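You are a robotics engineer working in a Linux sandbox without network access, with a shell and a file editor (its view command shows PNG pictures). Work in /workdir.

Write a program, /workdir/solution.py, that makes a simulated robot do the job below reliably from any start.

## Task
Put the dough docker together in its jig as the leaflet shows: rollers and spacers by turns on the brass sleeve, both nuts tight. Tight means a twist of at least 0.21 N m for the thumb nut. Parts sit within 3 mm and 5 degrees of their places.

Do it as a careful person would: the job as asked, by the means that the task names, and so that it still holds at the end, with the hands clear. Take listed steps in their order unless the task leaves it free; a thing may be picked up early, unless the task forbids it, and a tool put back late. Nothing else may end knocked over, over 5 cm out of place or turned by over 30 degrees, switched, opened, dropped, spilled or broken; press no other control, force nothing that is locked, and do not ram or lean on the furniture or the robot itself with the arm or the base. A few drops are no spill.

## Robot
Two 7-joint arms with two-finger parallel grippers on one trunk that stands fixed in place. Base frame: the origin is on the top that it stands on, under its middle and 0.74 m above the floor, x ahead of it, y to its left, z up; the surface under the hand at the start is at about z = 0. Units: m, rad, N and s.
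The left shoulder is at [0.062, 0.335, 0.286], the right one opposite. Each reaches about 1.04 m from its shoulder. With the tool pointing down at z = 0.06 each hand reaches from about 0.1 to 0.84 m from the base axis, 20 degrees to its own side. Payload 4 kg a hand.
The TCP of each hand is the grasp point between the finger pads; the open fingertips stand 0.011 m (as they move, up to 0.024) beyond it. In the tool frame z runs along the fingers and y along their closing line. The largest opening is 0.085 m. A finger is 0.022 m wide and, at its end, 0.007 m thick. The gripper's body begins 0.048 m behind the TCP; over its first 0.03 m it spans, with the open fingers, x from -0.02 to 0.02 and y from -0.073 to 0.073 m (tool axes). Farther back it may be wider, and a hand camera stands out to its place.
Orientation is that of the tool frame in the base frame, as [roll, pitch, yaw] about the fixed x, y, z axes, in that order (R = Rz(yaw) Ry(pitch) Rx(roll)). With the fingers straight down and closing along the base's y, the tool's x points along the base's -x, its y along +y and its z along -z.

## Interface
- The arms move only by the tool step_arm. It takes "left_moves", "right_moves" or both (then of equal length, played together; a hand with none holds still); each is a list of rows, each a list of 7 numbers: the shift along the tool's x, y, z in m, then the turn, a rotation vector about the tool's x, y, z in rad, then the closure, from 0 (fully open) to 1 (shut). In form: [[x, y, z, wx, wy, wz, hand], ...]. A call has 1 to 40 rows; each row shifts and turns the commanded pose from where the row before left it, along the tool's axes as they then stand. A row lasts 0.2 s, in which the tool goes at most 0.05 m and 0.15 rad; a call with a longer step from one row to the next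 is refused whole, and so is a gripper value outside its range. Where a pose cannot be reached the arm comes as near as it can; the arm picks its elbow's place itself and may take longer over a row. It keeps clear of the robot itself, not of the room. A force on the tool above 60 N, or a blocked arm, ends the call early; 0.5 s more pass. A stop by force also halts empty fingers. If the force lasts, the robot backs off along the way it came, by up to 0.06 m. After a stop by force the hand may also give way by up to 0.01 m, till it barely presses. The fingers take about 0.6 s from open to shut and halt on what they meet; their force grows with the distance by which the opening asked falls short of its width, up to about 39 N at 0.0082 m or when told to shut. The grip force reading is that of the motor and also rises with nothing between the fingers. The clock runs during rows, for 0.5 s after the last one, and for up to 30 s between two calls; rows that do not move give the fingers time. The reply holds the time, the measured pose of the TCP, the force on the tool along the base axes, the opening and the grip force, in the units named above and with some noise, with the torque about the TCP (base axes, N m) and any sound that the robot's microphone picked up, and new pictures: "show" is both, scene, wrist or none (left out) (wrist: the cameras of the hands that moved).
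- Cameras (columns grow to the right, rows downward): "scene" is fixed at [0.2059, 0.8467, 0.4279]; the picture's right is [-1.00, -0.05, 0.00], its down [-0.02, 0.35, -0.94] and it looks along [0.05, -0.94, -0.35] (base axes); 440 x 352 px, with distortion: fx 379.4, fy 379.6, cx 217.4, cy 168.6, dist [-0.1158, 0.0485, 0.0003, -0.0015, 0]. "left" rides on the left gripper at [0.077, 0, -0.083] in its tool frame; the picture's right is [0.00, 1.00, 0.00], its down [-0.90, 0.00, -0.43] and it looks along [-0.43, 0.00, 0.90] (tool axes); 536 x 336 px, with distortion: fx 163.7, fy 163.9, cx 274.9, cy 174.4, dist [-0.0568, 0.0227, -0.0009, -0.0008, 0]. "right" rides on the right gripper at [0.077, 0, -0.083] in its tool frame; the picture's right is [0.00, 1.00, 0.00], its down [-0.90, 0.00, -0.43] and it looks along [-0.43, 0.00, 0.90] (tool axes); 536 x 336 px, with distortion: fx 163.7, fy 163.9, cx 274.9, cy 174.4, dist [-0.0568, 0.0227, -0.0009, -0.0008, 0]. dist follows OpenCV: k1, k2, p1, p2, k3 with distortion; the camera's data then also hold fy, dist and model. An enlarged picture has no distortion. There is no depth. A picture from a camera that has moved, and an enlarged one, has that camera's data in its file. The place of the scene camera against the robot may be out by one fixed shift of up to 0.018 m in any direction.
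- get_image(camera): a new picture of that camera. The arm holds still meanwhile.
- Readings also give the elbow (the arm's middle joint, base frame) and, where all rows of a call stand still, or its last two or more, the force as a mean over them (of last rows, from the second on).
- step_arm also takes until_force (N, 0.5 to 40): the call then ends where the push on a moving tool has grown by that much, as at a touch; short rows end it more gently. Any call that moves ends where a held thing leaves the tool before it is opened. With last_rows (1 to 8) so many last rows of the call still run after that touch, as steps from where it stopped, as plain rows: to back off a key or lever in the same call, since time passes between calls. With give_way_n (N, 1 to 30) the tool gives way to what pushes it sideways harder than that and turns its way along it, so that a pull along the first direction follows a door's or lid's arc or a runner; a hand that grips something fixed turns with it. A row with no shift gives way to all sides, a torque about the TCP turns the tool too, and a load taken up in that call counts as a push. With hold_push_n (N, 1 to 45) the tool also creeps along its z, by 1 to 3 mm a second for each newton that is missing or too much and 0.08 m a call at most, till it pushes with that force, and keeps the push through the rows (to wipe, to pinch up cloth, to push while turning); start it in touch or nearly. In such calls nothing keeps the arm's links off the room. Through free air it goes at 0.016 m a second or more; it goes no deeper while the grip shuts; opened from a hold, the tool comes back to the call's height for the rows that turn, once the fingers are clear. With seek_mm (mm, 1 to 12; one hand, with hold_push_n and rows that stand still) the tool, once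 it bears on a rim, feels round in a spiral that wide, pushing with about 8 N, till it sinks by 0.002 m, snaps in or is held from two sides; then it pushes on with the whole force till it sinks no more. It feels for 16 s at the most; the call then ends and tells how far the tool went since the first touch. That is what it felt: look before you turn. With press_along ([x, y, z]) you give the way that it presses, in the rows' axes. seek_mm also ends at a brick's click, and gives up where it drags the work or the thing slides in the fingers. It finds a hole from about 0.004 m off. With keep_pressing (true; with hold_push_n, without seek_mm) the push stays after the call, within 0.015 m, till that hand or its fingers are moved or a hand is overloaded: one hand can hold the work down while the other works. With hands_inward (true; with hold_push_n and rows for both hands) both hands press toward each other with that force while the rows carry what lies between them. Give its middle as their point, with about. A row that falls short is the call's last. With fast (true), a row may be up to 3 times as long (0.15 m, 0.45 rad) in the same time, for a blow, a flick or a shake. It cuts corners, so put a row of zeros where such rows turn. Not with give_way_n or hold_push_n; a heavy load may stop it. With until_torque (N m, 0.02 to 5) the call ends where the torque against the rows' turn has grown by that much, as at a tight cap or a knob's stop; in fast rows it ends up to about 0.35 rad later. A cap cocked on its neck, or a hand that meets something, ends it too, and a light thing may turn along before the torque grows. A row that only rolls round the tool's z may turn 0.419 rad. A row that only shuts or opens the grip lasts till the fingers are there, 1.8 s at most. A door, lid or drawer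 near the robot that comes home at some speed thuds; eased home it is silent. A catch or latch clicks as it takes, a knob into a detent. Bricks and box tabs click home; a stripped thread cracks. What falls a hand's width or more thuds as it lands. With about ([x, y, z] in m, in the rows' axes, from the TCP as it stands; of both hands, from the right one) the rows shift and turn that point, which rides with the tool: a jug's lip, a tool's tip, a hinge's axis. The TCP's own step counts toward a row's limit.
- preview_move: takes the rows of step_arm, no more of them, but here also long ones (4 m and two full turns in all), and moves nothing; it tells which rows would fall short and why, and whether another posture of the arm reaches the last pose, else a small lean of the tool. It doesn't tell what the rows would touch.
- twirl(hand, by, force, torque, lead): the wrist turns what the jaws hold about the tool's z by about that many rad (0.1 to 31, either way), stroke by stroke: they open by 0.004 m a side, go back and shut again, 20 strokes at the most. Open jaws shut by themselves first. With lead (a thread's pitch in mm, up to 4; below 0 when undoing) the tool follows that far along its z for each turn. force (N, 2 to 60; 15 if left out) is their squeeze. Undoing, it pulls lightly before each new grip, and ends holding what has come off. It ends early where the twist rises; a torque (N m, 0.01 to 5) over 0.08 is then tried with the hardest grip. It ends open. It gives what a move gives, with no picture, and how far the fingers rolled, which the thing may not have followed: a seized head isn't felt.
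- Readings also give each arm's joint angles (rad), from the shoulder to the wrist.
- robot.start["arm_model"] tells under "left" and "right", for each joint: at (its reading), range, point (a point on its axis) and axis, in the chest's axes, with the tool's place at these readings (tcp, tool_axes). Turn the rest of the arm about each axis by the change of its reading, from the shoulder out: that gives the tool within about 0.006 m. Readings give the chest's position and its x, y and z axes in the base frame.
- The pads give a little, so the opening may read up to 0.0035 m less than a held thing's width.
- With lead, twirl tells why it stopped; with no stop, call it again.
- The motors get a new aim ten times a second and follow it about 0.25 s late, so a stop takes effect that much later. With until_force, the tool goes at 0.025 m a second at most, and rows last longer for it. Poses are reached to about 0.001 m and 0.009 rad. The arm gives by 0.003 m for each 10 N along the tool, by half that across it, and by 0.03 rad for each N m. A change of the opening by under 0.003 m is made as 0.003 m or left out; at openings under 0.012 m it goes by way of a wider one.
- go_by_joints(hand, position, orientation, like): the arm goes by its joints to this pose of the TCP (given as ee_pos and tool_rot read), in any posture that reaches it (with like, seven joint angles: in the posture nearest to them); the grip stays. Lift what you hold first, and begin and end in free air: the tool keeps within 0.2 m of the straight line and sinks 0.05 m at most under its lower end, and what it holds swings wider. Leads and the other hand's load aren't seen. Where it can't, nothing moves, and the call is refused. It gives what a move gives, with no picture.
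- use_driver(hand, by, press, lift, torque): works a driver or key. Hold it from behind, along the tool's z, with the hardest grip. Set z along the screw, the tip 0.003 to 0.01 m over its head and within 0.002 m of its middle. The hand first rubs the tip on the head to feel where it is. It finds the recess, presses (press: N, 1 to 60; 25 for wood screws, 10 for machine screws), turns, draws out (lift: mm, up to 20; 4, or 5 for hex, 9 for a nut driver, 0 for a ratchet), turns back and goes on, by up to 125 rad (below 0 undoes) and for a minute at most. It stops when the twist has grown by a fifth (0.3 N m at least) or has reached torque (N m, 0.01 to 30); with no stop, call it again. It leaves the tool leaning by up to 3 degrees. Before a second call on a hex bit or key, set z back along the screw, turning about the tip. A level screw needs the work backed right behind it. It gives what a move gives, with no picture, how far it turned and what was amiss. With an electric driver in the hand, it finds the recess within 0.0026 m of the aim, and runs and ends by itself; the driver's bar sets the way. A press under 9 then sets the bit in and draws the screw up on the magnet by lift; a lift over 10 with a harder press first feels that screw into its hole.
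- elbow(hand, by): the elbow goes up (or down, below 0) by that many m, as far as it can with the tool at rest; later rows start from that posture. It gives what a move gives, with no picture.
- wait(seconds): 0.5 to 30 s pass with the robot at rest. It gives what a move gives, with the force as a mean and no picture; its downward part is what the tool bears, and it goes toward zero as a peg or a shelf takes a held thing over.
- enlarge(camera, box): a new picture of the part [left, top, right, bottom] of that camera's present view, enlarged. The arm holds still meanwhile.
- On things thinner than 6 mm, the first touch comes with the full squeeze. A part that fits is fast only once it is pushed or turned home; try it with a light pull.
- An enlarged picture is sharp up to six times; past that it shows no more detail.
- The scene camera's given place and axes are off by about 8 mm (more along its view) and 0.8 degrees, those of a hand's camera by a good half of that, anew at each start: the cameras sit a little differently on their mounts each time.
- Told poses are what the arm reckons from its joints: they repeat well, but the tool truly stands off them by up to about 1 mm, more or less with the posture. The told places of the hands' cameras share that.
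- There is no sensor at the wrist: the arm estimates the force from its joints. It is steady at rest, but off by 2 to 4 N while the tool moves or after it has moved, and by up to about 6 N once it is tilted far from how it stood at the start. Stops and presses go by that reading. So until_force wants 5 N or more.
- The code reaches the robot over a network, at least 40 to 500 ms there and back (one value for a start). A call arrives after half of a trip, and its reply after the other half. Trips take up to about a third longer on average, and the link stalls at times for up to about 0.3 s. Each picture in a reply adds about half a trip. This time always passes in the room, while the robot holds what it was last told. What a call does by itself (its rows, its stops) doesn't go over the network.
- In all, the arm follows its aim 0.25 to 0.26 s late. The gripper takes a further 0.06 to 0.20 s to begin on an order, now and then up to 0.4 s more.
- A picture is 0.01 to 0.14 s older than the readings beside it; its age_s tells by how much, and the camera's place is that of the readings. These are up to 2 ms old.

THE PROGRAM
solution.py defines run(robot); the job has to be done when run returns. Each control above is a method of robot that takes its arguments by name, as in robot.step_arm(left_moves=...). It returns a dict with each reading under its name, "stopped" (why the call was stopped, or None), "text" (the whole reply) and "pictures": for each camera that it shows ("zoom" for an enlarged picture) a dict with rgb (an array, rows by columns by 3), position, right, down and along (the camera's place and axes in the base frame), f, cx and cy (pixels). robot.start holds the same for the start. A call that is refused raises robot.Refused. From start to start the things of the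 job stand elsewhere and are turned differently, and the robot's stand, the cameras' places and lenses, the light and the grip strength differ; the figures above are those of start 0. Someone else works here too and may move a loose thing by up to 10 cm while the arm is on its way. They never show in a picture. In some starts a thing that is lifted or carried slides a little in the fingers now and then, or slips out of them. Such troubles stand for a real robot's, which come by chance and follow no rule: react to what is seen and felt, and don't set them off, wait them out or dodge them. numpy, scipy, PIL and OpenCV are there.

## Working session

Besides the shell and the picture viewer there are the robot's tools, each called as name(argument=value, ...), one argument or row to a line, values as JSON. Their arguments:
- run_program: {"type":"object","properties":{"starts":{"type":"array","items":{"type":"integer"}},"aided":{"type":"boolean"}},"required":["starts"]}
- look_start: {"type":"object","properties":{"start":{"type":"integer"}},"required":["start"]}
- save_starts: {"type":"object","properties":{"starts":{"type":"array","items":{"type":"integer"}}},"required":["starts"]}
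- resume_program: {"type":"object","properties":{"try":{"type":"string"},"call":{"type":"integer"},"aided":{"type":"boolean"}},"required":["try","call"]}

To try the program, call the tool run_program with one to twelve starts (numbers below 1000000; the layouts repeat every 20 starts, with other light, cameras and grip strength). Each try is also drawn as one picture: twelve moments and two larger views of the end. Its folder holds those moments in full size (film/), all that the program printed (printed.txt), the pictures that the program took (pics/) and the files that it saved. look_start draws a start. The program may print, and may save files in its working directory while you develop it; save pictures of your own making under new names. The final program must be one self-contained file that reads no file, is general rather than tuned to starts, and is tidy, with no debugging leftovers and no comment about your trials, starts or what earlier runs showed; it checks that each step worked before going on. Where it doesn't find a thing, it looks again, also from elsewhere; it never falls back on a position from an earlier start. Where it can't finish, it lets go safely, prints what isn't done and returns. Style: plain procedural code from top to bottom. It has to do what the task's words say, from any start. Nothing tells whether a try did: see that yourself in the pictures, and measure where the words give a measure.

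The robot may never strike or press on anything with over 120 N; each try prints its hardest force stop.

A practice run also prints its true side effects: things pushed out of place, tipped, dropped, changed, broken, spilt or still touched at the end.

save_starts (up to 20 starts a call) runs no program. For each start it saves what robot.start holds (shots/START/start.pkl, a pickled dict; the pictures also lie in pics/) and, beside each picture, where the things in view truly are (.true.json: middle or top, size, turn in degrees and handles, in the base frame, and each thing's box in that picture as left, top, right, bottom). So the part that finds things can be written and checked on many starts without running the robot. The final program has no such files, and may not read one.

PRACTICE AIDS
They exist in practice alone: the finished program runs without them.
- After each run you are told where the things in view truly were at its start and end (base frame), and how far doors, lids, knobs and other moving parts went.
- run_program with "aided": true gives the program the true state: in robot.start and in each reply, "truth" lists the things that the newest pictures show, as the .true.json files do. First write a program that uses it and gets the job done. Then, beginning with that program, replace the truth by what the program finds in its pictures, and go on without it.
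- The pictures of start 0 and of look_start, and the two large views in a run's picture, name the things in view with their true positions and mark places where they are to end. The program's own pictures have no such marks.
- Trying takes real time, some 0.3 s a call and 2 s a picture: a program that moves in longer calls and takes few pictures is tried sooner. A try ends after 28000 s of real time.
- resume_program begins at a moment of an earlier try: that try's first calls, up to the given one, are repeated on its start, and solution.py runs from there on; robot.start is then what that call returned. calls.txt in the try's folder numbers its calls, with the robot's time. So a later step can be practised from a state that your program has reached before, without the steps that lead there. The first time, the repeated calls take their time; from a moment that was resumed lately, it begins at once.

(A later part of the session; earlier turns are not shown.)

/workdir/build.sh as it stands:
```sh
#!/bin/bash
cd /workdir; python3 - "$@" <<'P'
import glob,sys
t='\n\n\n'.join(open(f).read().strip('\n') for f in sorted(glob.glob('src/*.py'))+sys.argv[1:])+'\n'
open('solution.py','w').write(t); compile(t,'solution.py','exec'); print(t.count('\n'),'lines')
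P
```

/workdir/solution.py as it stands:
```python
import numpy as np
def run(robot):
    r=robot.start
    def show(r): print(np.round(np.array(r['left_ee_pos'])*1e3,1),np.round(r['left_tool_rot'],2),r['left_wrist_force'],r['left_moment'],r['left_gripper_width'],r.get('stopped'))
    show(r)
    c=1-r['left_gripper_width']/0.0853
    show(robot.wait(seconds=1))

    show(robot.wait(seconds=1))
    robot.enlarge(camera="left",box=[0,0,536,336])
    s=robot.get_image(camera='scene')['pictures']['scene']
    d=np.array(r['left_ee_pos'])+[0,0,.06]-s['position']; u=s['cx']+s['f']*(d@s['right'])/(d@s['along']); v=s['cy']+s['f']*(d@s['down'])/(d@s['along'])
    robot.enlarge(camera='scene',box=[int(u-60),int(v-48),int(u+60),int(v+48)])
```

```bash
cd /workdir && cat src/5_plan.py
```

```text
# ---------------------------------------------------------------- planning

def hand_hull(width):
    """Balls (x, y, z, radius) that cover the fingers, and balls that cover the rest of the hand."""
    tip, half = fingertip(width), width / 2
    fingers = [[x, s * (half + radius), tip - back, radius] for s in (1, -1) for x in (-0.0075, 0, 0.0075)
               for back, radius in ((0.0035, 0.0035), (0.012, 0.0045), (0.024, 0.006))]
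    body = [[0, s * y, z, radius] for s in (1, -1) for y, z, radius in
            ((half + 0.012, tip - 0.043, 0.015), (0.04 + 0.3 * half, -0.052, 0.02), (0.045, -0.078, 0.024))]
    body += [[0, 0, -0.072, 0.024], [0.024, 0, -0.094, 0.02], [-0.024, 0, -0.094, 0.02], [0, 0, -0.11, 0.042],
             [0, 0, -0.15, 0.045], [0, 0, -0.18, 0.065], [0, 0, -0.24, 0.05], [0, 0, -WRIST_TO_TCP, 0.055],
             [0.082, 0, -0.092, 0.028], [0.055, 0, -0.115, 0.028]]
    return np.array(fingers), np.array(body)


def gap(balls, pose, columns):
    """The least room between balls that ride with a pose and upright columns (x, y, top, radius)."""
    centres = pose[0] + balls[:, :3] @ pose[1].T
    room = centres[:, 2] - balls[:, 3]
    if len(columns):
        beside = np.hypot(centres[:, :1] - columns[:, 0], centres[:, 1:2] - columns[:, 1]) - columns[:, 3]
        above = centres[:, 2:] - columns[:, 2]
        outside = np.hypot(np.maximum(beside, 0), np.maximum(above, 0)) + np.minimum(np.maximum(beside, above), 0)
        room = np.minimum(room, outside.min(1) - balls[:, 3])
    return room.min()


def robot_columns():
    """Columns for the arms' feet and the mast between them."""
    return np.array([[*S.arms[hand].shoulder[:2], 0.3, 0.05] for hand in HANDS] + [[-0.05, 0, 0.1, 0.055], [-0.05, 0, 0.8, 0.025]])


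def tall_things(part=None, post=None):
    """Columns for all that stands in the way, but for the part to be taken or the post to be served."""
    columns = list(robot_columns())
    columns += [[*on_jig(x, 0)[:2], top, radius] for x, top, radius in S.docker if S.jig and x != post]
    for other in S.parts:
        if other is not part and other.kind in TUBES and upright(other):
            columns.append([*other.p[:2], other.p[2] + SHAPES[other.kind].half, SHAPES[other.kind].radius + 0.004])
    return np.vstack([columns, S.room])


def plan_way(hand, poses, width, columns, height=TRAVEL_HEIGHT, wrist_room=0.0):
    """A way from overhead through the poses, with the arm's postures and a cost; None if there is none."""
    columns = columns[np.hypot(*(columns[:, :2] - poses[0][0][:2]).T) < 0.45]
    top = overhead(hand, poses[0], height)
    for swivel in (0, 0.35, -0.35, 0.7, -0.7):
        bents = []
        for pose in poses[::-1] + [top]:
            bents.insert(0, posture(hand, pose, swivel, *bents[:1]))
            if bents[0] is None:
                break
        if bents[0] and abs(np.diff([bent.angles for bent in bents], axis=0)).max() < 1.3:
            break
    else:
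        return None
    if abs(bents[-1].angles[6]) > S.arms[hand].limits[6, 1] - wrist_room:
        return None
    fingers, body = hand_hull(width)
    passed = poses + [(poses[0][0] + k * (top[0] - poses[0][0]), top[1]) for k in (0.25, 0.5, 1.0)]
    forearm = np.c_[np.linspace(bents[-1].wrist, bents[-1].elbow, 5), np.full(5, 0.05)]
    room = min([gap(body, pose, columns) for pose in passed] + [gap(forearm, (0 * Z, np.eye(3)), columns)])
    if room < 0.003 or min(gap(fingers, pose, columns) for pose in passed) < -0.0005:
        return None
    cost = (abs(swivel) + 40 * max(0.0, 0.035 - room) + 0.25 * apart(bents[1].angles, joints(hand))
            + 20 * max(0.0, 0.28 - bents[-1].span, bents[-1].span - 0.70) + 2 * max(0.0, 0.45 - abs(bents[-1].angles[5]))
            + max(0.0, abs(bents[-1].angles[6]) - 2.4))
    return Record(hand=hand, top=top, poses=poses, angles=[bent.angles for bent in bents], cost=cost, width=width)


def was_refused(hand, R, refused):
    return any(way.hand == hand and np.linalg.norm(turn_between(way.top[1], R)) < 0.45 for way in refused)


def cheapest(ways):
    return min((way for way in ways if way), key=lambda way: way.cost, default=None)


def carrying(held, centre, yaw, tilt=0.0):
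    """The tool's pose that has the held part at this place, upright or tilted about the closing line."""
    R = rot(yaw * Z) @ rot(tilt * Y) @ held.R.T
    return centre - R @ held.p, R


def lowest_hold(held, step):
    """How low the part's middle can be brought on its post before the post's tip meets the palm."""
    return max(step.z, POST_TOP + 0.006 - (0.048 + held.p[2]))


def aside_pose(held, step, yaw):
    """The pose from which the camera sees both the held part and the post."""
    p, R = carrying(held, on_jig(step.x, POST_TOP + 0.018 + underside(held.kind)), yaw)
    forward = unit(at_height(np.cross(R[:, 1], -Z), 0))
    return p - (0.032 * R[:, 1] if held.kind == "plate" else (0.018 + SHAPES[held.kind].width / 2) * forward), R


def plan_placing(hand, held, step, refused=()):
    """The best way to bring a held part onto its post."""
    period = {"plate": np.pi, "roller": PIN_STEP}.get(held.kind, np.pi / 8)
    columns, ways = tall_things(post=step.x), []
    for yaw in heading(S.jig.R[:, 0]) + step.turn + np.arange(0, 2 * np.pi - 0.01, period):
        poses = [aside_pose(held, step, yaw), carrying(held, on_jig(step.x, lowest_hold(held, step)), yaw)]
        if not was_refused(hand, poses[0][1], refused):
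            way = plan_way(hand, poses, SHAPES[held.kind].width + 0.012, columns, travel_height(held.kind))
            if way:
                way.yaw = yaw
                ways.append(way)
    return cheapest(ways)


def plan_over_post(hand, x, heights, refused=(), wrist_room=0.0):
    """The best way for an empty hand to point straight down at a post, through these heights."""
    columns = tall_things(post=x)
    turns = [rot(yaw * Z) @ DOWN for yaw in heading(-tool(hand)[1][:, 0]) + np.arange(0, 2 * np.pi, np.pi / 8)]
    return cheapest(plan_way(hand, [(on_jig(x, z), R) for z in heights], 0.05, columns, wrist_room=wrist_room)
                    for R in turns if not was_refused(hand, R, refused))


def plan_setting_down(hand, held, refused=()):
    """The best way to put a held part on a bare spot of the top, as nearly upright as the hand can turn it."""
    columns, ways, width = tall_things(), [], SHAPES[held.kind].width + 0.012
    taken = [(S.jig.p, 0.15)] + [(part.p, 0.08) for part in S.parts] + [(column, 0.18) for column in robot_columns()]
    spots = [spot for spot in S.bare if all(apart(place[:2], spot[:2]) > reach for place, reach in taken)]
    for tilt in np.radians((0, 20, 40, 70, 80, 90, 180) if held.kind in RINGS else (0, 90)):
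        above = (resting_height(held.kind, rot(tilt * Y)) + 0.003) * Z
        if gap(hand_hull(width)[1], carrying(held, above, 0.0, tilt), []) < 0.003:
            continue
        for spot in sorted(spots, key=lambda spot: apart(spot, S.jig.p))[:30:2]:
            square = cheapest(plan_way(hand, [(spot + 0.025 * Z, rot(yaw * Z) @ DOWN)], width, columns) for yaw in (0, 2, 4))
            for yaw in np.arange(0, 2 * np.pi, np.pi / 4) if square else ():
                p, R = carrying(held, spot + above, yaw, tilt)
                way = not was_refused(hand, R, refused) and plan_way(hand, [(p + HOVER * Z, R), (p, R)], width, columns)
                if way:
                    way.cost += square.cost
                    way.place = spot + above, yaw, tilt
                    ways.append(way)
        if ways:
            break
    return cheapest(ways)


def plan_sliding(part, refused):
    """The best way for shut fingertips to press on a lying part and slide it to where it has more room."""
    columns, reach = tall_things(part=part), SHAPES[part.kind].width / 2 + 0.012

    def crowding(shift):
        room = min((np.hypot(*(columns[:, :2] - (end + shift)[:2]).T) - columns[:, 3]).min() for end in ends_of(part))
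        covered = np.hypot(*(part.clutter[:, :2] - (part.p + shift)[:2]).T) < reach
        return part.clutter[covered, 2].sum() - 200 * min(room - reach, 0.02)

    shift = min((0.04 * bearing(heading(S.jig.R[:, 0]) + k * np.pi / 4) for k in range(8)), key=crowding)
    top = part.p + (resting_height(part.kind, part.R) + fingertip(0.0)) * Z
    turns = [rot(yaw * Z) @ DOWN for yaw in np.arange(0, 2 * np.pi, np.pi / 8)]
    return cheapest(plan_way(hand, [(top + 2 * HOVER * Z, R), (top, R), (top + shift, R)], 0.0, columns)
                    for hand, R in product(S.calibrated, turns) if not was_refused(hand, R, refused))


def hold(kind, lean, depth, over):
    """The part's pose in the tool's axes for a grasp that leans by this angle about the closing line.

    The fingers' farthest corners are depth below the part's top, and over beyond its axis.
    """
    shape = SHAPES[kind]
    R = rot(-lean * Y) @ DOWN
    sideways = -R[:, 0] * (np.sign(lean) or 1.0)
    tip = (R[:, 2] * (shape.half - depth + HALF_PAD * abs(np.sin(lean)))
           + sideways * (over - HALF_PAD * abs(np.cos(lean))))
    return thing(kind, fingertip(shape.width) * Z - tip, R)


def holds(part):
    """The ways to hold a part, each with a cost; a nut on its head is taken from the side, to turn it over."""
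    shape = SHAPES[part.kind]
    if part.R[2, 2] < -0.5:
        return [(0.1 * (65 - lean), turned_over(hold(part.kind, np.radians(lean), 0.0085, 0.012))) for lean in (65, 57, 50)]
    if part.R[2, 2] > 0.5:
        leans = (0, 6, -6) if part.kind == "roller" else (0, 10, -10, 20, -20, 30, 40)
        depth = min(shape.depth, part.p[2] + shape.half - 0.0015) if upright(part) else shape.depth
        return [(0.05 * abs(lean) + 0.3 * (lean < 0), hold(part.kind, np.radians(lean), depth,
                 HALF_PAD + 0.009 * abs(np.sin(np.radians(lean))))) for lean in leans]
    depths = (0.035, 0.05, 0.06) if part.kind in TUBES else (shape.depth + 0.004,)
    return [(0.03 * abs(lean + 50) + 10 * depth, hold(part.kind, np.radians(lean), depth, min(0.010, shape.radius - 0.0015)))
            for lean in (-50, -40, -60, -30, -70) for depth in depths]


def stances(part):
    """The part's axes for each direction from which the fingers may close on it."""
    if part.kind == "plate":
        return [part.R @ rot(turn * Z) for turn in (0, np.pi)]
    if part.kind == "roller":
        return [part.R @ rot((k + 0.5) * PIN_STEP * Z) for k in range(12)]
    ends = (1, -1) if abs(part.R[2, 2]) <= 0.5 and part.kind != "nut" else (1,)
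    axes = []
    for axis in [end * part.R[:, 2] for end in ends]:
        level = unit(np.cross(Z, axis) + 1e-9 * Y)
        axes += [np.c_[np.cross(level, axis), level, axis] @ rot(k * np.pi / 12 * Z) for k in range(24)]
    return axes


def to_be_righted(part):
    """A ring needs a square hold to go on its post, so one that does not lie flat is first laid so."""
    return part.kind in RINGS and part.R[2, 2] < 0.98


def plan_grasp(part, step, refused, changeover):
    """The best way to take a part, with a hand and a hold that can also bring it where it is to go.

    changeover is the cost of taking it with the hand that is not at work.
    """
    columns, best = tall_things(part=part), None
    width, wide_open = SHAPES[part.kind].width + 0.014, np.vstack(hand_hull(WIDEST))
    for (extra, held), hand in product(holds(part), S.calibrated):
        extra += changeover * (hand != S.busy)
        if best and extra > best.cost:
            continue
        ways = []
        for axes in stances(part):
            R = axes @ held.R.T
            p = part.p - R @ held.p
            if R[2, 2] < -0.4 and abs(R[2, 1]) < 0.45 and not was_refused(hand, R, refused):
                way = plan_way(hand, [(p + HOVER * Z, R), (p, R)], width, columns)
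                if way and gap(wide_open, way.poses[0], columns) > 0.002:
                    way.cost += extra + 3 * abs(R[2, 1]) + 300 * max(0.0, 0.001 - gap(hand_hull(width)[0], (p, R), part.clutter))
                    way.held = thing(part.kind, held.p, held.R @ rot((part.kind == "roller") * PIN_STEP / 2 * Z))
                    ways.append(way)
        way = cheapest(ways)
        if way and (best is None or way.cost < best.cost):
            if plan_setting_down(hand, way.held) if to_be_righted(part) else plan_placing(hand, way.held, step):
                best = way
    return best
```

```bash
cd /workdir && cat src/6_look.py
```

```text
# ---------------------------------------------------------------- looking round

def go_above(point, forward, height):
    """Brings a camera high above a point, as near as an arm can; returns the way, or None.

    The way's second pose lies a little to the side, for a stereo picture.
    """
    columns, ways = tall_things(), []
    places = [point] + [point + reach * bearing(k * np.pi / 3) for reach in (0.1, 0.2) for k in range(6)]
    places = [place for place in places if all(apart(place[:2], arm.shoulder[:2]) > 0.16 for arm in S.arms.values())]
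    for hand, place, turn in product(S.calibrated or HANDS, places, np.arange(-np.pi, np.pi, np.pi / 4)):
        p, R = overhead(hand, (place, rot((heading(forward) + turn) * Z) @ DOWN), height)
        inward = np.sign((0.4 - apart(p[:2], S.arms[hand].shoulder[:2])) * (p - S.arms[hand].shoulder) @ R[:, 1])
        way = plan_way(hand, [(p, R), (p + 0.05 * (inward or 1) * R[:, 1], R)], WIDEST, columns, height)
        if way:
            way.cost += abs(wrapped(turn, np.pi)) + 0.3 * abs(turn) + 15 * apart(p[:2], point[:2]) + (hand != S.busy)
            ways.append(way)
    for way in sorted(ways, key=lambda way: way.cost)[:16:3]:
        if go_high(way):
            open_wide(way.hand)
            return way
    return None


def open_wide(hand):
    if S.asked[hand] < WIDEST:
        set_fingers(hand, WIDEST)


def look_down(hand, point):
    """An enlarged picture of the top round a point."""
    return look(hand, at_height(point, 0), 0.17)


def look_over(hand, point, kind, combing=False):
    """Notes the loose parts round a point, and makes sure of doubtful ones of this kind in larger pictures."""
    wide = look_down(hand, point)
    note_parts(wide, S.wanted)
    masks = colour_masks(wide)
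    for pixel in seeds(wide, masks[kind], at_height(point, 0)) if combing else ():
        enter(identify(wide, masks, kind, pixel, 0.012))
    for part in list(S.parts):
        if part.kind == kind and part.score < SURE and in_sight(wide, project(wide, part.p)):
            view = look(hand, ends_of(part))
            seen = identify(view, colour_masks(view), kind, project(view, part.p))
            forget(part)
            if seen and seen.score >= LIKELY:
                part.p, part.R, part.score = seen.p, seen.R, max(seen.score, SURE)
                enter(part)


def find_jig():
    """Finds the jig, and by the blue board on its right which way round it stands."""
    for x, y in ((0.36, 0.1), (0.36, 0.45), (0.36, -0.3), (0.6, 0.0), (0.2, 0.0), (0.2, 0.7), (0.2, -0.7)):
        way = go_above(np.array([x, y, 0.0]), X, 0.40)
        if way is None:
            continue
        wide = look(way.hand)
        masks = colour_masks(wide)
        greys = [opened(masks["jig"], 5), opened(masks["jig"] | masks["plate"], 5), masks["jig"]]
        for pixel in [pixel for grey in greys for pixel in patches(wide, grey, 0.012, 0.032)]:
            middle = at_height(on_level(wide, pixel, 0.01), 0)
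            view = look(way.hand, middle, 0.13)
            jig = recognise(view, "jig", project(view, middle), 0.018, 0.003)
            middle, yaw = on_level(view, project(view, jig.p), 0.0), heading(jig.R[:, 0])
            field = middle + grid(0.01, 0.12 * bearing(yaw), 0.12 * bearing(yaw + np.pi / 2))
            blue = [within(wide, masks["board"], field - 0.25 * bearing(yaw + turn)).sum() for turn in (0, np.pi)]
            if jig.score > 0.45 and max(blue) > 60 + 3 * min(blue):
                S.jig = thing("jig", middle, rot((yaw + np.pi * np.argmax(blue)) * Z))
                return
    raise Stuck("the jig and the parts board are not to be seen")


def vantages(along, across):
    """Points round the jig, in a winding order."""
    points = [S.jig.p + S.jig.R @ [x, y, 0] for k, x in enumerate(along) for y in across[::(-1) ** k]]
    return points if apart(points[0], tool(S.busy)[0]) < apart(points[-1], tool(S.busy)[0]) else points[::-1]


def survey():
    """Finds the jig, the tall things about it and the loose parts, and calibrates the cameras."""
    find_jig()
    tiles, pairs = [], []
    for point in vantages((0.3, 0.0, -0.3), (-0.13, 0.13)):
        way = go_above(point, -S.jig.R[:, 1], 0.36)
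        if way:
            tiles.append(look_down(way.hand, point))
            first = look(way.hand)
            if move(way.hand, way.poses[1:]):
                pairs.append((first, look(way.hand)))
    if not pairs:
        raise Stuck("the top cannot be looked over")
    map_room(pairs)
    for hand in sorted(HANDS, key=lambda hand: hand != S.busy):
        calibrate(hand, 0.0) or calibrate(hand, 0.4)
    if not S.calibrated:
        raise Stuck("neither hand camera could be calibrated on the jig")
    map_room(pairs)
    for view in tiles:
        note_parts(view, SHAPES)


def calibrate(hand, twist):
    """Looks at the jig from several sides, to learn where it is and how the camera sits on this hand."""
    columns, square, leaning = tall_things(), [], []
    for yaw in np.arange(0, 2 * np.pi, np.pi / 8):
        R = rot(yaw * Z) @ DOWN
        square.append(plan_way(hand, [(on_jig(0, 0.215) - 0.04 * R[:, 0], R)], WIDEST, columns))
        leaning.append(plan_way(hand, [(on_jig(0, 0.2) - 0.02 * R[:, 0], R @ rot(0.45 * Y))], WIDEST, columns))
    square, leaning = list(filter(None, square)), list(filter(None, leaning))
    if len(square) < 6 or not leaning:
        return False
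    middle = np.clip(np.median([way.angles[1][6] for way in square]), -1.0, 1.0) + twist
    picks, views = [(square, middle - 1.5), (square, middle), (leaning, middle), (square, middle + 1.5)], []
    for ways, angle in picks if joints(hand)[6] < middle else picks[::-1]:
        for way in sorted(ways, key=lambda way: abs(way.angles[1][6] - angle) + 0.3 * way.cost)[:3]:
            if go_high(way) and go_low(way):
                views.append(look(hand, [on_jig(x, z) for x in (-0.075, 0.075) for z in (0, 0.1)], 0.045))
                break
    return len(views) >= 3 and fit_mount(hand, views)


def fit_mount(hand, views):
    """Fits the jig's place and the camera's seat together; tells whether they explain the pictures."""
    S.mount_error[hand] = np.zeros(6)
    seen = [thing("jig", S.jig.p, S.jig.R) for _ in views]
    for view, jig in zip(views, seen):
        search(view, jig, 0.003, [0.03 * X, 0.03 * Y], np.outer([-0.06, -0.03, 0, 0.03, 0.06], Z))
    slopes = np.vstack([np.c_[np.eye(2), -view.R[:2, :2]] for view in views])
    guess = np.linalg.lstsq(slopes, np.concatenate([jig.p[:2] for jig in seen]), rcond=None)[0]
    S.mount_error[hand][:2] = guess[2:]
    jig = thing("jig", at_height(guess, 0), max(seen, key=lambda jig: jig.score).R)
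    fit(views, jig, [0.01, 0.01, 0.0003, 1e-6, 1e-6, 0.05], np.repeat([0.007, 0.005, 0.003, 0.002, 0.001], 4),
        mount_doubt=[0.005, 0.005, 0.012, 0.01, 0.01, 0.01])
    if jig.score > 0.6:
        S.jig = S.calibrated[hand] = jig
    return jig.score > 0.6


def failures(part):
    return sum(failed.kind == part.kind and apart(failed.p, part.p) < 0.02 for failed in S.failed)


def find(kind):
    """A loose part of this kind. Looks first where a part went missing, and all round if none is known for sure."""
    places = sorted((at_height(part.p, 0) for part in S.parts if part.kind == kind), key=lambda p: apart(p, S.jig.p))
    places += vantages((0.2, -0.2), (-0.05, 0.2)) + vantages((0.45, 0.15, -0.15, -0.45), (-0.2, 0.05, 0.3))
    while S.missed or places and all(part.kind != kind or part.score < SURE or failures(part) > 1 for part in S.parts):
        point = (S.missed or places).pop(0)
        way = go_above(point, -S.jig.R[:, 1], TRAVEL_HEIGHT)
        if way:
            look_over(way.hand, point, kind, combing=True)
    parts = [part for part in S.parts if part.kind == kind and failures(part) < 4]
    if not parts:
        raise Stuck(f"no loose {kind} that can be taken is to be seen")
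    return min(parts, key=lambda part: (part.score < SURE, failures(part), apart(part.p, S.jig.p)))


def examine(hand, part):
    """Looks at a part from close by and from higher up; updates its pose and tells whether it is there."""
    near = look(hand, ends_of(part), 0.045)
    move(hand, [overhead(hand, S.aim[hand], S.aim[hand][0][2] + HOVER)])
    far = look(hand, ends_of(part), 0.06)
    seen = recognise(near, part.kind, project(near, part.p), 0.015, 0.0015)
    search(far, seen, 0.001, [0.025 * unit(seen.p - eye(near)[0])])
    fit([near, far], seen, [0.005, 0.005, 0.005, 0.1, 0.1, 0.1])
    if seen.kind == "nut":
        seen = right_way_up([near, far], seen)
    if seen.kind in RINGS and (seen.score < 0.65 or abs(unit(eye(near)[0] - seen.p) @ seen.R[:, 2]) < 0.6):
        seen = by_silhouette([near, far], seen)
    if abs(seen.R[2, 2]) > np.cos(0.2 if seen.kind == "nut" else 0.13):
        seen.R = swing(seen.R[:, 2], np.sign(seen.R[2, 2]) * Z) @ seen.R
        fit([near, far], seen, [0.005, 0.005, 0.005, 1e-6, 1e-6, 0.1])
        rest = seen.p[2] - resting_height(seen.kind, seen.R)
        support = min(supports(seen.kind, seen.p), key=lambda level: abs(level - rest))
        if abs(support - rest) < 0.0025:
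            seen.p = on_level(near, project(near, seen.p), seen.p[2] + support - rest)
            fit([near, far], seen, [0.002, 0.002, 1e-6, 1e-6, 1e-6, 0.05], (0.0008, 0.0006))
    seen.p = on_level(near, project(near, seen.p), max(seen.p[2], resting_height(seen.kind, seen.R)))
    masks = colour_masks(far)
    mounted = min(apart(seen.p[:2], on_jig(x, 0)[:2]) for x in (POST_X, -POST_X)) < 0.01
    if mounted or seen.score < 0.48 or not coloured(far, masks, seen, 0.15):
        return False
    around = at_height(seen.p, 0.004) + grid(0.004, 0.06 * X, 0.06 * Y)
    strange = opened(~masks["empty"] & (cv2.dilate(cover(far, seen).astype(np.uint8), np.ones((13, 13))) == 0), 7)
    tops = np.where(within(far, strange, around), 0.02, np.where(within(far, masks["board"], around), BOARD_TOP, 0))
    seen.score = max(seen.score, SURE)
    seen.clutter = np.c_[around[:, :2], tops, np.full(len(tops), 0.002)][tops > 0]
    vars(part).update(vars(seen))
    return True


def measure_in_hand(hand):
    """Looks at the held part, which may have slid, and updates its pose in the fingers.

    One picture tells little of its depth, so a part that is about where it was gripped keeps that depth.
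    """
    held = S.held[hand]
    view = look(hand, ends_of(in_base(held, tool(hand))), 0.012 + min(SHAPES[held.kind].width / 2, 0.022))
    p, R = view.tool
    gripped, stay, slid = (in_base(held, view.tool) for _ in range(3))
    search(view, stay, 0.0005, [0.002 * R[:, 0], 0.0015 * R[:, 1], 0.002 * R[:, 2]])
    fit([view], stay, [0.002, 0.001, 0.001, 0.004, 0.01, 0.01], axes=R)
    ray = stay.p - eye(view)[0]
    at_depth = stay.p - ray * ((stay.p - gripped.p) @ R[:, 2]) / (ray @ R[:, 2])
    if apart(at_depth, gripped.p) < 0.0012:
        stay.p = at_depth
    search(view, slid, 0.001, [0.012 * R[:, 0], 0.012 * R[:, 2]], np.outer(np.arange(-0.5, 0.51, 0.05), R[:, 1]))
    fit([view], slid, [0.004, 0.001, 0.004, 0.01, 0.1, 0.01], axes=R)
    seen = slid if slid.score > stay.score + 0.06 else stay
    S.held[hand] = thing(held.kind, R.T @ (seen.p - p), R.T @ seen.R)


def find_posts(hand, xs):
    """Looks at the tips of these posts and shifts the jig to them, for the frame has some play; tells if any shows."""
    shifts, scores = [], []
    for x in xs:
        post = thing("post", on_jig(x, POST_TOP))
        view = look(hand, post.p, 0.012)
        search(view, post, 0.0004, [0.003 * X, 0.003 * Y])
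        fit([view], post, [0.001, 0.001, 1e-6, 1e-6, 1e-6, 1e-6], (0.0008, 0.0006, 0.0005))
        scores.append(post.score)
        if post.score > 0.5:
            shifts.append(post.p - on_jig(x, POST_TOP))
    if shifts:
        S.jig.p = S.jig.p + at_height(np.mean(shifts, axis=0), 0)
    return max(scores) > 0.25


def height_on_post(hand, step):
    """How far above its place the step's part is seen on its post; None if it is not seen there."""
    refused = []
    for _ in range(3):
        way = go(lambda others: plan_over_post(hand, step.x, [0.185], refused + others))
        if way is None:
            break
        part = thing(step.kind, on_jig(step.x, step.z), rot(step.turn * Z) @ S.jig.R)
        view = look(hand, ends_of(part) + [on_jig(step.x, POST_TOP)], 0.035)
        rise_to = min(0.026, (POST_TOP + 0.008 - step.z) / 2 + 0.003)
        part.p = part.p + (rise_to - 0.006) * Z
        turns = np.outer(np.arange(-3, 3) * PIN_STEP / 6 if step.kind == "roller" else [0], Z)
        search(view, part, 0.0007, [0.0007 * X, 0.0007 * Y, rise_to * Z], turns)
        fit([view], part, [0.0005, 0.0005, 0.002, 1e-6, 1e-6, 0.03], (0.001, 0.0008, 0.0006))
        if part.score > 0.4:
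            return part.p[2] - step.z
        refused.append(way)
    return None
```

```bash
cd /workdir && cat src/7_job.py; cat dev/log.py; cat dev/middrop.py
```

```text
# ---------------------------------------------------------------- the job

def begin(robot):
    vars(S).clear()
    S.robot, S.now = robot, dict(robot.start)
    S.arms = {hand: read_arm(hand) for hand in HANDS}
    S.aim = {hand: tool(hand) for hand in HANDS}
    S.asked = {hand: WIDEST for hand in HANDS}
    S.lenses = robot.start["pictures"]
    S.mount = {hand: tool(hand)[1].T @ camera_axes(S.lenses[hand]) for hand in HANDS}
    S.mount_error = {hand: np.zeros(6) for hand in HANDS}
    S.skew = {hand: camera_skew(hand, S.lenses[hand]) for hand in HANDS}
    S.busy, S.held, S.calibrated, S.wood = None, {}, {}, {}
    S.jig, S.room = None, np.zeros((0, 4))
    S.docker = [(x, POST_TOP + 0.002, POST_RADIUS + 0.002) for x in (POST_X, -POST_X)]
    S.parts, S.failed, S.bare, S.missed, S.wanted = [], [], [], [], set(SHAPES)


def leaflet():
    """The steps: the part, where along the frame and how high its middle ends, and how it is turned."""
    steps = [("sleeve", POST_X, (FRAME_TOP + SLEEVE_TOP) / 2, 0.0)]
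    for k in range(9):
        steps.append(("spacer" if k % 2 else "roller", POST_X, FRAME_TOP + 0.01 * k + 0.005, (k % 4 == 2) * PIN_STEP / 2))
    steps += [("grip", -POST_X, (FRAME_TOP + SLEEVE_TOP) / 2, 0.0), ("plate", 0.0, (SLEEVE_TOP + PLATE_TOP) / 2, 0.0)]
    steps += [("nut", x, PLATE_TOP + underside("nut"), 0.0) for x in (POST_X, -POST_X)]
    return [Record(kind=kind, x=x, z=z, turn=turn) for kind, x, z, turn in steps]


def feel_down(hand, pose, guarded, force):
    """Goes down to a pose, and over the last stretch stops at a touch."""
    if move(hand, [(pose[0] + guarded * Z, pose[1])]):
        move(hand, [pose], step=0.02, until_force=force)


def grasp(way, part):
    """Goes down from above the part and grips it; tells whether it is in the fingers."""
    hand, (p, R) = way.hand, way.poses[1]
    set_fingers(hand, way.width)
    feel_down(hand, (p, R), 0.035 if part.kind in TUBES and upright(part) else 0.02, 6)
    short = tool(hand)[0] - p
    if np.linalg.norm(short) < 0.003:
        set_fingers(hand, 0.0)
        if holding(hand, part.kind):
            S.held[hand] = thing(part.kind, way.held.p - short[2] * R[2], way.held.R)
            move(hand, [(p + 0.025 * Z, R)], step=0.01, until_force=20)
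            if tool(hand)[0][2] > p[2] + 0.018:
                forget(part)
                return True
            del S.held[hand]
        set_fingers(hand, way.width)
    move(hand, way.poses[:1])
    open_wide(hand)
    return False


def slide_clear(part):
    """Slides a part that cannot be gripped where it lies a little way, with the fingertips on top of it."""
    way = go(lambda refused: plan_sliding(part, refused))
    if way:
        hand, (p, R) = way.hand, way.poses[1]
        set_fingers(hand, 0.0)
        feel_down(hand, (p - 0.01 * Z, R), 0.03, 5)
        if S.now["stopped"] and abs(tool(hand)[0][2] - p[2]) < 0.009:
            move(hand, [shifted(hand, way.poses[2][0] - p)], step=0.003, hold_push_n=6)
        rise(hand)


def take(step):
    """Finds the step's part, looks at it from close by and grips it; returns the hand if it is ready to place it."""
    part, refused = find(step.kind), []
    glanced, examined, looks, misses = False, None, 0, 0
    while len(refused) < 14 and misses < 3:
        way = plan_grasp(part, step, refused, 0.8 + 1.5 * looks)
        if way is None:
            break
        hand, near = way.hand, close_by(way)
        if not (near or go_high(way)):
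            refused.append(way)
            continue
        if examined != hand or not near and looks < 3:
            examined = None
            open_wide(hand)
        if not glanced:
            glanced = True
            look_over(hand, part.p, part.kind)
            if all(other is not part for other in S.parts):
                part.score = 0.0
                break
        elif not go_low(way):
            refused.append(way)
        elif examined is None:
            examined, looks = hand, looks + 1
            if looks > 8 or not examine(hand, part):
                part.score = 0.0
                break
        elif not grasp(way, part):
            examined, misses = None, misses + 1
            refused.append(way)
        elif to_be_righted(part):
            set_down(hand)
            return None
        else:
            return hand
    if part.score >= SURE and not (part.kind in TUBES and upright(part)):
        slide_clear(part)
    forget(part)
    S.failed.append(part)
    S.missed = [at_height(part.p, 0)]
    return None


def let_go(hand):
    """Opens the fingers a little and lifts them clear."""
    set_fingers(hand, SHAPES[S.held.pop(hand).kind].width + 0.012)
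    if tool(hand)[0][2] < 0.25:
        move(hand, [overhead(hand, S.aim[hand], S.aim[hand][0][2] + 0.045)], step=0.02)


def bottom_of_held(hand):
    return in_base(S.held[hand], tool(hand)).p[2] - underside(S.held[hand].kind)


def threaded(hand, step):
    """Whether the held part is so low that its post must be passing through it."""
    return bottom_of_held(hand) < {"nut": POST_TOP - 0.0017, "plate": SLEEVE_TOP + 0.003}.get(step.kind, SLEEVE_TOP - 0.007)


def feel_for_bore(hand):
    """Circles the held part on the rim that it has met, until it slips over it."""
    call("step_arm", **{hand + "_moves": rows_along(hand, [S.aim[hand]] * 2, 1.0)},
         hold_push_n=8, seek_mm=4, press_along=(-tool(hand)[1][2]).tolist())
    S.aim[hand] = tool(hand)
    check_hold(hand)


def lower_onto_post(hand, step):
    """Brings the held part down over its post; tells whether it went on."""
    blind = []
    for attempt in range(4):
        way = go(lambda refused: plan_placing(hand, S.held[hand], step, refused + blind))
        if way is None:
            return False
        measure_in_hand(hand)
        if step.kind == "plate":
            find_posts(hand, (POST_X, -POST_X))
        elif not find_posts(hand, (step.x,)):
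            blind.append(way)
            if len(blind) == 3:
                raise Stuck("the post is not standing where it was")
            continue
        held = S.held[hand]
        clear = carrying(held, on_jig(step.x, POST_TOP + 0.018 + underside(step.kind)), way.yaw)
        end = carrying(held, on_jig(step.x, lowest_hold(held, step) - 0.0005), way.yaw)
        if not move(hand, [clear], step=0.015):
            continue
        move(hand, [end], step=0.02, until_force=8)
        if attempt and not threaded(hand, step):
            feel_for_bore(hand)
            move(hand, [(at_height(S.aim[hand][0], end[0][2]), end[1])], step=0.02, until_force=8)
        missed_thread = step.kind == "nut" and bottom_of_held(hand) < PLATE_TOP + 0.002
        if threaded(hand, step) and not missed_thread:
            return True
        move(hand, [(at_height(S.aim[hand][0], clear[0][2]), clear[1])], step=0.015)
        if missed_thread:
            S.held[hand] = turned_over(held)
            return False
    return False


def set_down(hand):
    """Puts the held part on a bare spot, or failing that on what is below it, and lets go."""
    with suppress(Slipped):
        way = go(lambda refused: plan_setting_down(hand, S.held[hand], refused))
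        if way:
            measure_in_hand(hand)
            p, R = carrying(S.held[hand], *way.place)
            feel_down(hand, (p - 0.004 * Z, R), 0.02, 5)
        else:
            move(hand, [(at_height(S.aim[hand][0], 0.02), S.aim[hand][1])], until_force=6)
    S.missed = [at_height(tool(hand)[0], 0)]
    let_go(hand)


def press_down(hand, step):
    """Pushes a part that hangs on its post down with the fingertips."""
    width = 2 * SHAPES[step.kind].bore + 0.003
    lowest = max(step.z + SHAPES[step.kind].half + fingertip(width), POST_TOP - 0.042)
    way = go(lambda refused: plan_over_post(hand, step.x, [0.2, lowest], refused))
    if way:
        set_fingers(hand, width)
        move(hand, way.poses[1:], step=0.02, until_force=12)
        move(hand, way.poses[:1])
        open_wide(hand)


def turn_nut(hand, place, angle, torque):
    """Sets the open fingers squarely round the nut and turns it on; tells whether the twist rose to the torque."""
    R = S.aim[hand][1]
    move(hand, [(place, swing(R[:, 2], -Z) @ R)], until_force=6)
    reply = call("twirl", hand=hand, by=angle, force=15, torque=torque, lead=THREAD_PITCH_MM)
    S.aim[hand] = tool(hand)
    return "rose to the torque" in (reply["stopped"] or "")


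def screw_on(hand, step, above):
    """Runs the nut that sits on its post down the thread and tightens it; tells whether it is tight."""
    home = step.z + SHAPES["nut"].half - SHAPES["nut"].depth + fingertip(SHAPES["nut"].width)
    height = home + max(above, 0.0)
    if not go(lambda refused: plan_over_post(hand, step.x, [0.185, height, home], refused, wrist_room=1.5)):
        return False
    set_fingers(hand, 0.042)
    for _ in range(6):
        if turn_nut(hand, on_jig(step.x, height), 12.0, SNUG) or S.now["stopped"]:
            break
        height = max(home, height - 12.0 / (2 * np.pi) * THREAD_PITCH_MM / 1000)
    reached = [turn_nut(hand, on_jig(step.x, home), 1.6, TIGHT) for _ in range(2)]
    tight = any(reached) or turn_nut(hand, on_jig(step.x, home), 1.6, SNUG)
    set_fingers(hand, 0.045)
    move(hand, [shifted(hand, 0.04 * Z)])
    return tight


def put_on(step):
    """Fetches the step's part and puts it on its post; returns the hand and how far above its place the part is."""
    for _ in range(18):
        try:
            hand = take(step)
            felt = hand is not None and lower_onto_post(hand, step)
            if hand and not felt:
                set_down(hand)
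            if not felt:
                continue
        except Slipped:
            hand, felt = S.busy, False
        left_at = at_height(tool(hand)[0], 0)
        let_go(hand)
        above = height_on_post(hand, step) if apart(left_at, on_jig(step.x, 0)) < 0.08 else None
        if above is not None or felt:
            return hand, 0.007 if above is None else above
        S.missed = [left_at]
    raise Stuck(f"the {step.kind} could not be brought to its post")


def do_step(step):
    """Puts the step's part on, and presses or screws it home."""
    hand, above = put_on(step)
    tight = step.kind != "nut"
    for _ in range(3):
        if tight and (above is None or above < 0.004):
            return
        if step.kind == "nut":
            tight = screw_on(hand, step, above or 0.0)
        else:
            press_down(hand, step)
        above = height_on_post(hand, step)
        if above is None and not tight:
            S.missed = [on_jig(step.x, 0)]
            hand, above = put_on(step)
    if not tight or (above or 0.0) >= 0.004:
        raise Stuck(f"the {step.kind} did not go home")


def run(robot):
    begin(robot)
    steps = leaflet()
    try:
        survey()
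        while steps:
            S.wanted = {step.kind for step in steps}
            S.parts = [part for part in S.parts if part.kind in S.wanted]
            do_step(steps[0])
            done = steps.pop(0)
            shape = SHAPES[done.kind]
            S.docker.append((done.x, done.z + shape.half, PIN_REACH if done.kind == "roller" else shape.radius + 0.002))
    except (Stuck, robot.Refused) as trouble:
        print(f"Stopped: {trouble}. Not done: {', '.join(step.kind for step in steps)}.")
    for hand in HANDS:
        if hand in S.held:
            set_down(hand)
        rise(hand)
import pickle, time as _time
_LOG=open('log.txt','w')
def say(*a): print(round(S.now['clock']),*a,file=_LOG,flush=True)
def mm(v): return np.round(np.asarray(v)*1e3,1).tolist()
def plain(v): return {k:x for k,x in vars(v).items() if k not in('tone','tensors')}
def overlay(name,v,things):
    im=v.rgb[:,:,::-1].copy()
    for t in things:
        for u in project(v,outline(v,t)[0]):
            if abs(u).max()<2000: cv2.circle(im,tuple(np.round(u*16).astype(int).tolist()),12,(0,0,255),-1,cv2.LINE_AA,4)
    cv2.imwrite(f"o_{S.now['clock']:06.1f}_{name}.jpg",im)
def wrap(name,after,before=None):
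    f=globals()[name]
    def g(*a,**k):
        b=before(*a,**k) if before else None
        r=f(*a,**k); after(r,b,*a,**k); return r
    globals()[name]=g
FITS=[]; DUMP=dict(pairs=None,tiles=[],calib=[],examine=[],hand=[],post=[])
def _f(r,b,views,part,*a,**k): FITS.append((views,part)); del FITS[:-40]
wrap('fit',_f)
def _call(r,b,control,**k):
    extra=[l for l in r['text'].split('\n') if l and not l.startswith(('left','right','chest','clock','stopped','fingers rolled','strokes','stops so far','hardest press'))]
    if control!='enlarge' and ((r['stopped'] and 'as much as was asked' not in r['stopped']) or extra or control=='twirl'): say('   !',control,r['stopped'],extra,mm(tool(S.busy or 'left')[0]),r.get('fingers rolled',''))
wrap('call',_call)
wrap('find_jig',lambda r,b: say('jig',mm(S.jig.p),round(np.degrees(heading(S.jig.R[:,0]))),round(FITS[-1][1].score,2)))
def _room(r,b,pairs): say('room',len(S.room)); DUMP['pairs']=[[plain(v) for v in p] for p in pairs]
wrap('map_room',_room)
def _fm(r,b,hand,views): DUMP['calib'].append([plain(v) for v in views]); say('calib',hand,mm(FITS[-1][1].p),np.round(S.mount_error[hand]*[1e3,1e3,1e3,57.3,57.3,57.3],2).tolist(),round(FITS[-1][1].score,2))
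wrap('fit_mount',_fm)
def _np(r,b,view,kinds):
    DUMP['tiles'].append(plain(view))
    if S.surveyed:
        new=[(p.kind,mm(p.p),round(p.score,2)) for p in S.parts if all(p is not o for o in b)]; gone=[(p.kind,mm(p.p)) for p in b if all(p is not o for o in S.parts)]
        if new or gone: say('  noted new',new,'gone',gone); overlay('note',view,S.parts)
wrap('note_parts',_np,lambda *a: list(S.parts))
def _sv(r,b): S.surveyed=True; DUMP['ntiles']=len(DUMP['tiles']); say('parts',*[f"{p.kind}{np.round(p.p*1e3).astype(int).tolist()}{'' if upright(p) else 'T'}:{p.score:.2f}" for p in sorted(S.parts,key=lambda p:p.kind)],'bare',len(S.bare))
wrap('survey',_sv,lambda: setattr(S,'surveyed',False))
def _ex(r,b,hand,part):
    views,seen=FITS[-1]; seen=part if r else seen; DUMP['examine'].append(([plain(v) for v in views],part.kind,b,seen.p,seen.R))
    say('examine',hand,part.kind,r,mm(seen.p),'moved',mm(seen.p-b),'tilt',round(np.degrees(np.arccos(np.clip(seen.R[2,2],-1,1)))),round(seen.score,2),'clutter',len(seen.clutter)); overlay('ex',views[0],[seen])
wrap('examine',_ex,lambda hand,part: part.p.copy())
wrap('grasp',lambda r,b,way,part: say('  grasp',r,'lean',round(np.degrees(np.arccos(min(1,-way.poses[1][1][2,2])))),'cost',round(way.cost,2),'w',opening(way.hand),S.now[way.hand+'_grip_force']))
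def _mh(r,h0,hand):
    h=S.held[hand]; v=FITS[-1][0][0]; DUMP['hand'].append((plain(v),h0.kind,h0.p,h0.R))
    say('  in hand',mm(h.p-h0.p),np.round(np.degrees(h0.R@turn_between(h0.R,h.R)),1).tolist(),'stay/slid',round(FITS[-2][1].score,2),round(FITS[-1][1].score,2),'w',opening(hand)); overlay('hand',v,[in_base(h,v.tool)])
wrap('measure_in_hand',_mh,lambda hand: S.held[hand])
wrap('find_posts',lambda r,b,hand,xs: say('  post',mm(S.jig.p-b)[:2],[round(f[1].score,2) for f in FITS[-len(xs):]]),lambda *a: S.jig.p.copy())
wrap('lower_onto_post',lambda r,b,hand,step: r or say('  NOT LOWERED',mm(tool(hand)[0])))
wrap('carry_across',lambda r,b,way: r or say('  high route',np.round(way.angles[1]-joints(way.hand),1).tolist()))
_call0=call
def call(control,**k):
    try: return _call0(control,**k)
    except S.robot.Refused as e:
        say('   ! REFUSED',control,k.get('hand'),str(e)[:60],mm(k.get('position',0)),np.round(k.get('like',0),1).tolist(),'from',np.round(joints(k.get('hand','left')),1).tolist()); raise
_ch=check_hold
def check_hold(hand):
    try: _ch(hand)
    except Slipped: say('  SLIPPED',S.held[hand].kind,mm(tool(hand)[0]),opening(hand)); raise
def _hp(r,b,hand,step):
    v,p=FITS[-1]; DUMP['post'].append((plain(v[0]),vars(step),S.jig.p,S.jig.R)); say('  on post',step.kind,r and mm(r),round(p.score,2)); overlay('on',v[0],[p])
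wrap('height_on_post',_hp)
wrap('feel_for_bore',lambda r,b,hand: say('  SEEK from',mm(b),'to',mm(tool(hand)[0])),lambda hand: tool(hand)[0])
def _mv(r,b,hand,poses,**k):
    if k.get('until_force')==8: say('    down to',mm(in_base(S.held[hand],tool(hand)).p[2]-underside(S.held[hand].kind)),'off',mm(tool(hand)[0]-poses[-1][0])[:2],'skew',mm(S.skew[hand]))
    elif k.get('hold_push_n'): say('    slide ended',mm(tool(hand)[0]),S.now[hand+'_wrist_force'])
    elif not r and not k.get('until_force'): say('   ! move short',mm(tool(hand)[0]),mm(poses[-1][0]),np.round(joints(hand),2).tolist())
wrap('move',_mv)
def _save(step):
    st={k:v for k,v in vars(S).items() if k not in('robot','now','lenses')}; st['lenses']={h:dict({k:S.lenses[h][k] for k in('f','cx','cy','dist')},shape=S.lenses[h]['rgb'].shape) for h in HANDS}
    S.count=st['count']=getattr(S,'count',-1)+1; st['now']={k:v for k,v in S.now.items() if k not in('pictures','truth','arm_model')}
    pickle.dump(st,open(f"state_{S.count:02d}.pkl",'wb')); say('STEP',S.count,step.kind,'at',S.now['clock'])
wrap('do_step',lambda *a: None,_save)
wrap('screw_on',lambda r,b,*a: say('  screwed',r))
wrap('slide_clear',lambda r,b,part: say('  SLID',part.kind,mm(part.p),'to',mm(tool(S.busy)[0])))
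wrap('set_down',lambda r,b,*a: say('  SET DOWN'))
wrap('press_down',lambda r,b,*a: say('  PRESSED'))
wrap('take',lambda r,b,step: r or say('  TAKE FAILED',step.kind))
wrap('plan_grasp',lambda r,b,part,step,refused,c: (r is None or refused) and say('  plan',part.kind,mm(part.p),r and r.hand,'refused',len(refused)))
_run=run
def run(robot):
    t0=_time.process_time()
    try: _run(robot)
    finally:
        say('END cpu',round(_time.process_time()-t0))
        DUMP.update(skew=S.skew,mount=S.mount,err=S.mount_error,jigs={h:(j.p,j.R) for h,j in S.calibrated.items()},arms={h:vars(a) for h,a in S.arms.items()},room=S.room)
        pickle.dump(DUMP,open('dump.pkl','wb'))
# practice only: some rollers and spacers are dropped between the posts, the last four parts near their post
_RNG=np.random.default_rng(); _DR=dict(left=0)
_mh0=measure_in_hand
def measure_in_hand(hand):
    if _DR['left']>0 and tool(hand)[0][2]>0.12 and apart(tool(hand)[0][:2],S.jig.p[:2])<0.13:
        _DR['left']-=1; kind=S.held[hand].kind
        to=(on_jig(-0.008,0.165)+np.r_[_RNG.normal(0,0.007,2),0],S.aim[hand][1]) if kind in('roller','spacer') else shifted(hand,np.r_[_RNG.normal(0,0.02,2),0.02])
        move(hand,[shifted(hand,0.02*Z),to])
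        call('step_arm',**{hand+'_moves':[[0]*6+[max(0.0,0.85-SHAPES[kind].width/WIDEST)]]*4}); say('  DROPPED',kind,mm(S.jig.R.T@(tool(hand)[0]-S.jig.p))); raise Slipped
    return _mh0(hand)
_po=put_on
def put_on(step):
    _DR['left']=int(S.count in (3,4,8,9,11,12,13))
    return _po(step)
```

```bash
cd /workdir && cat mkresume.py; cat show.sh brief.sh; ls runs | tail -20; grep -n "STEP\|DROPPED" runs/034_start155/log.txt runs/034_start146/log.txt runs/034_start140/log.txt | cut -c1-150
```

```text
# python3 mkresume.py RUN STEP [extra dev files] -> builds solution.py that goes on from that step; prints the call number
import sys,pickle,base64,subprocess,zlib
run,k=sys.argv[1],int(sys.argv[2]); raw=open(f'runs/{run}/state_{k:02d}.pkl','rb').read(); st=pickle.loads(raw)
open('dev/resume.py','w').write('''import base64,zlib
_ST=pickle.loads(zlib.decompress(base64.b64decode("%s")))
def begin(robot):
    vars(S).update(_ST); S.robot=robot; S.count-=1
    for l in S.lenses.values(): l['rgb']=np.zeros(l['shape'])
def survey(): pass
_leaflet=leaflet
def leaflet(): return _leaflet()[%d:%s]
'''%(base64.b64encode(zlib.compress(raw)).decode(),k,__import__('os').environ.get('UPTO','')))
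subprocess.run(['./build.sh','dev/log.py','dev/resume.py']+sys.argv[3:])
print([l for l in open(f'runs/{run}/calls.txt') if abs(float(l.split()[1])-st['now']['clock'])<0.45])
#!/bin/bash
# compact log of a run: ./show.sh RUN [from line] [count]
grep -vE 'twirl None|^[0-9]+   post |down to|REFUSED' runs/$1/log.txt | sed 's/the twist at the wrist rose to the torque asked for/ROSE/; s/; the commanded pose.*one//; s/ moved \[[^]]*\]//; s/ clutter.*//; s/ gone \[\]//' | tail -n +${2:-7} | head -${3:-70} | cut -c1-${4:-130}
#!/bin/bash
# odd lines of the logs of a batch
for r in runs/$1*; do echo "== $r $(grep -c STEP $r/log.txt) steps, end $(tail -1 $r/log.txt), grip $(grep -m1 -o 'w 0.0[0-9]* [0-9.]*$' $r/log.txt), rose $(grep -c 'rose to' $r/log.txt)"; head -c 600 $r/printed.txt; grep -E '!|SET|PRESS|SEEK|NOT|FAIL|False|None|plan|DROP|SLIP' $r/log.txt | grep -vE "twirl None|twirl the twist|None \['heard: thud|REFUSED" | sed 's/; the commanded pose.*one//; s/ moved \[[^]]*\]//; s/ clutter.*//; s/  */ /g' | cut -c1-${2:-110} | head -${3:-14}; done
032_start108
032_start109
032_start111
033_start120
033_start121
033_start122
033_start124
033_start125
033_start128
033_start129
033_start131
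033_start132
033_start135
033_start138
033_start139
034_start140
034_start146
034_start155
035_start155
036_start155
runs/034_start155/log.txt:7:121 STEP 0 sleeve at 121.0
runs/034_start155/log.txt:15:182 STEP 1 roller at 182.4
runs/034_start155/log.txt:22:220 STEP 2 spacer at 220.0
runs/034_start155/log.txt:29:258 STEP 3 roller at 257.7
runs/034_start155/log.txt:33:285   DROPPED roller [6.7, 9.6, 164.9]
runs/034_start155/log.txt:51:416 STEP 4 spacer at 415.7
runs/034_start155/log.txt:55:441   DROPPED spacer [-6.6, -3.5, 164.7]
runs/034_start155/log.txt:63:500 STEP 5 roller at 499.8
runs/034_start155/log.txt:70:546 STEP 6 spacer at 546.0
runs/034_start155/log.txt:77:583 STEP 7 roller at 583.1
runs/034_start155/log.txt:84:619 STEP 8 spacer at 618.6
runs/034_start155/log.txt:89:656   DROPPED spacer [-1.5, 7.1, 164.7]
runs/034_start155/log.txt:98:714 STEP 9 roller at 713.6
runs/034_start146/log.txt:7:122 STEP 0 sleeve at 122.2
runs/034_start146/log.txt:14:183 STEP 1 roller at 183.1
runs/034_start146/log.txt:21:227 STEP 2 spacer at 226.7
runs/034_start146/log.txt:28:267 STEP 3 roller at 267.0
runs/034_start146/log.txt:32:298   DROPPED roller [1.7, 16.3, 165.0]
runs/034_start146/log.txt:40:376 STEP 4 spacer at 375.8
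runs/034_start146/log.txt:56:466   DROPPED spacer [-12.7, -3.5, 164.7]
runs/034_start146/log.txt:65:539 STEP 5 roller at 539.0
runs/034_start146/log.txt:72:589 STEP 6 spacer at 589.2
runs/034_start146/log.txt:79:635 STEP 7 roller at 634.8
runs/034_start146/log.txt:92:719 STEP 8 spacer at 718.8
runs/034_start146/log.txt:96:755   DROPPED spacer [-3.8, 4.6, 164.5]
runs/034_start146/log.txt:105:822 STEP 9 roller at 822.0
runs/034_start146/log.txt:109:855   DROPPED roller [-12.7, -5.5, 165.0]
runs/034_start146/log.txt:118:923 STEP 10 grip at 922.9
runs/034_start146/log.txt:138:1094 STEP 11 plate at 1094.0
runs/034_start146/log.txt:142:1130   DROPPED plate [-29.6, -53.8, 185.8]
runs/034_start140/log.txt:7:118 STEP 0 sleeve at 118.3
runs/034_start140/log.txt:14:184 STEP 1 roller at 184.0
runs/034_start140/log.txt:21:225 STEP 2 spacer at 225.3
runs/034_start140/log.txt:28:263 STEP 3 roller at 263.4
runs/034_start140/log.txt:32:293   DROPPED roller [-12.7, -7.6, 164.8]
runs/034_start140/log.txt:41:374 STEP 4 spacer at 373.9
runs/034_start140/log.txt:45:404   DROPPED spacer [-8.8, 7.7, 165.0]
runs/034_start140/log.txt:54:474 STEP 5 roller at 474.4
runs/034_start140/log.txt:61:523 STEP 6 spacer at 522.8
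runs/034_start140/log.txt:68:566 STEP 7 roller at 565.6
runs/034_start140/log.txt:75:602 STEP 8 spacer at 602.0
runs/034_start140/log.txt:79:634   DROPPED spacer [-16.6, 5.0, 165.0]
runs/034_start140/log.txt:96:735 STEP 9 roller at 734.6
runs/034_start140/log.txt:103:788   DROPPED roller [-10.6, 1.8, 164.7]
runs/034_start140/log.txt:112:855 STEP 10 grip at 855.0
runs/034_start140/log.txt:119:892 STEP 11 plate at 891.6
runs/034_start140/log.txt:123:925   DROPPED plate [-7.8, 46.1, 185.0]
runs/034_start140/log.txt:132:1005 STEP 12 nut at 1005.0
runs/034_start140/log.txt:135:1048   DROPPED nut [-0.1, 2.3, 192.2]
runs/034_start140/log.txt:151:1360 STEP 13 nut at 1359.6
```

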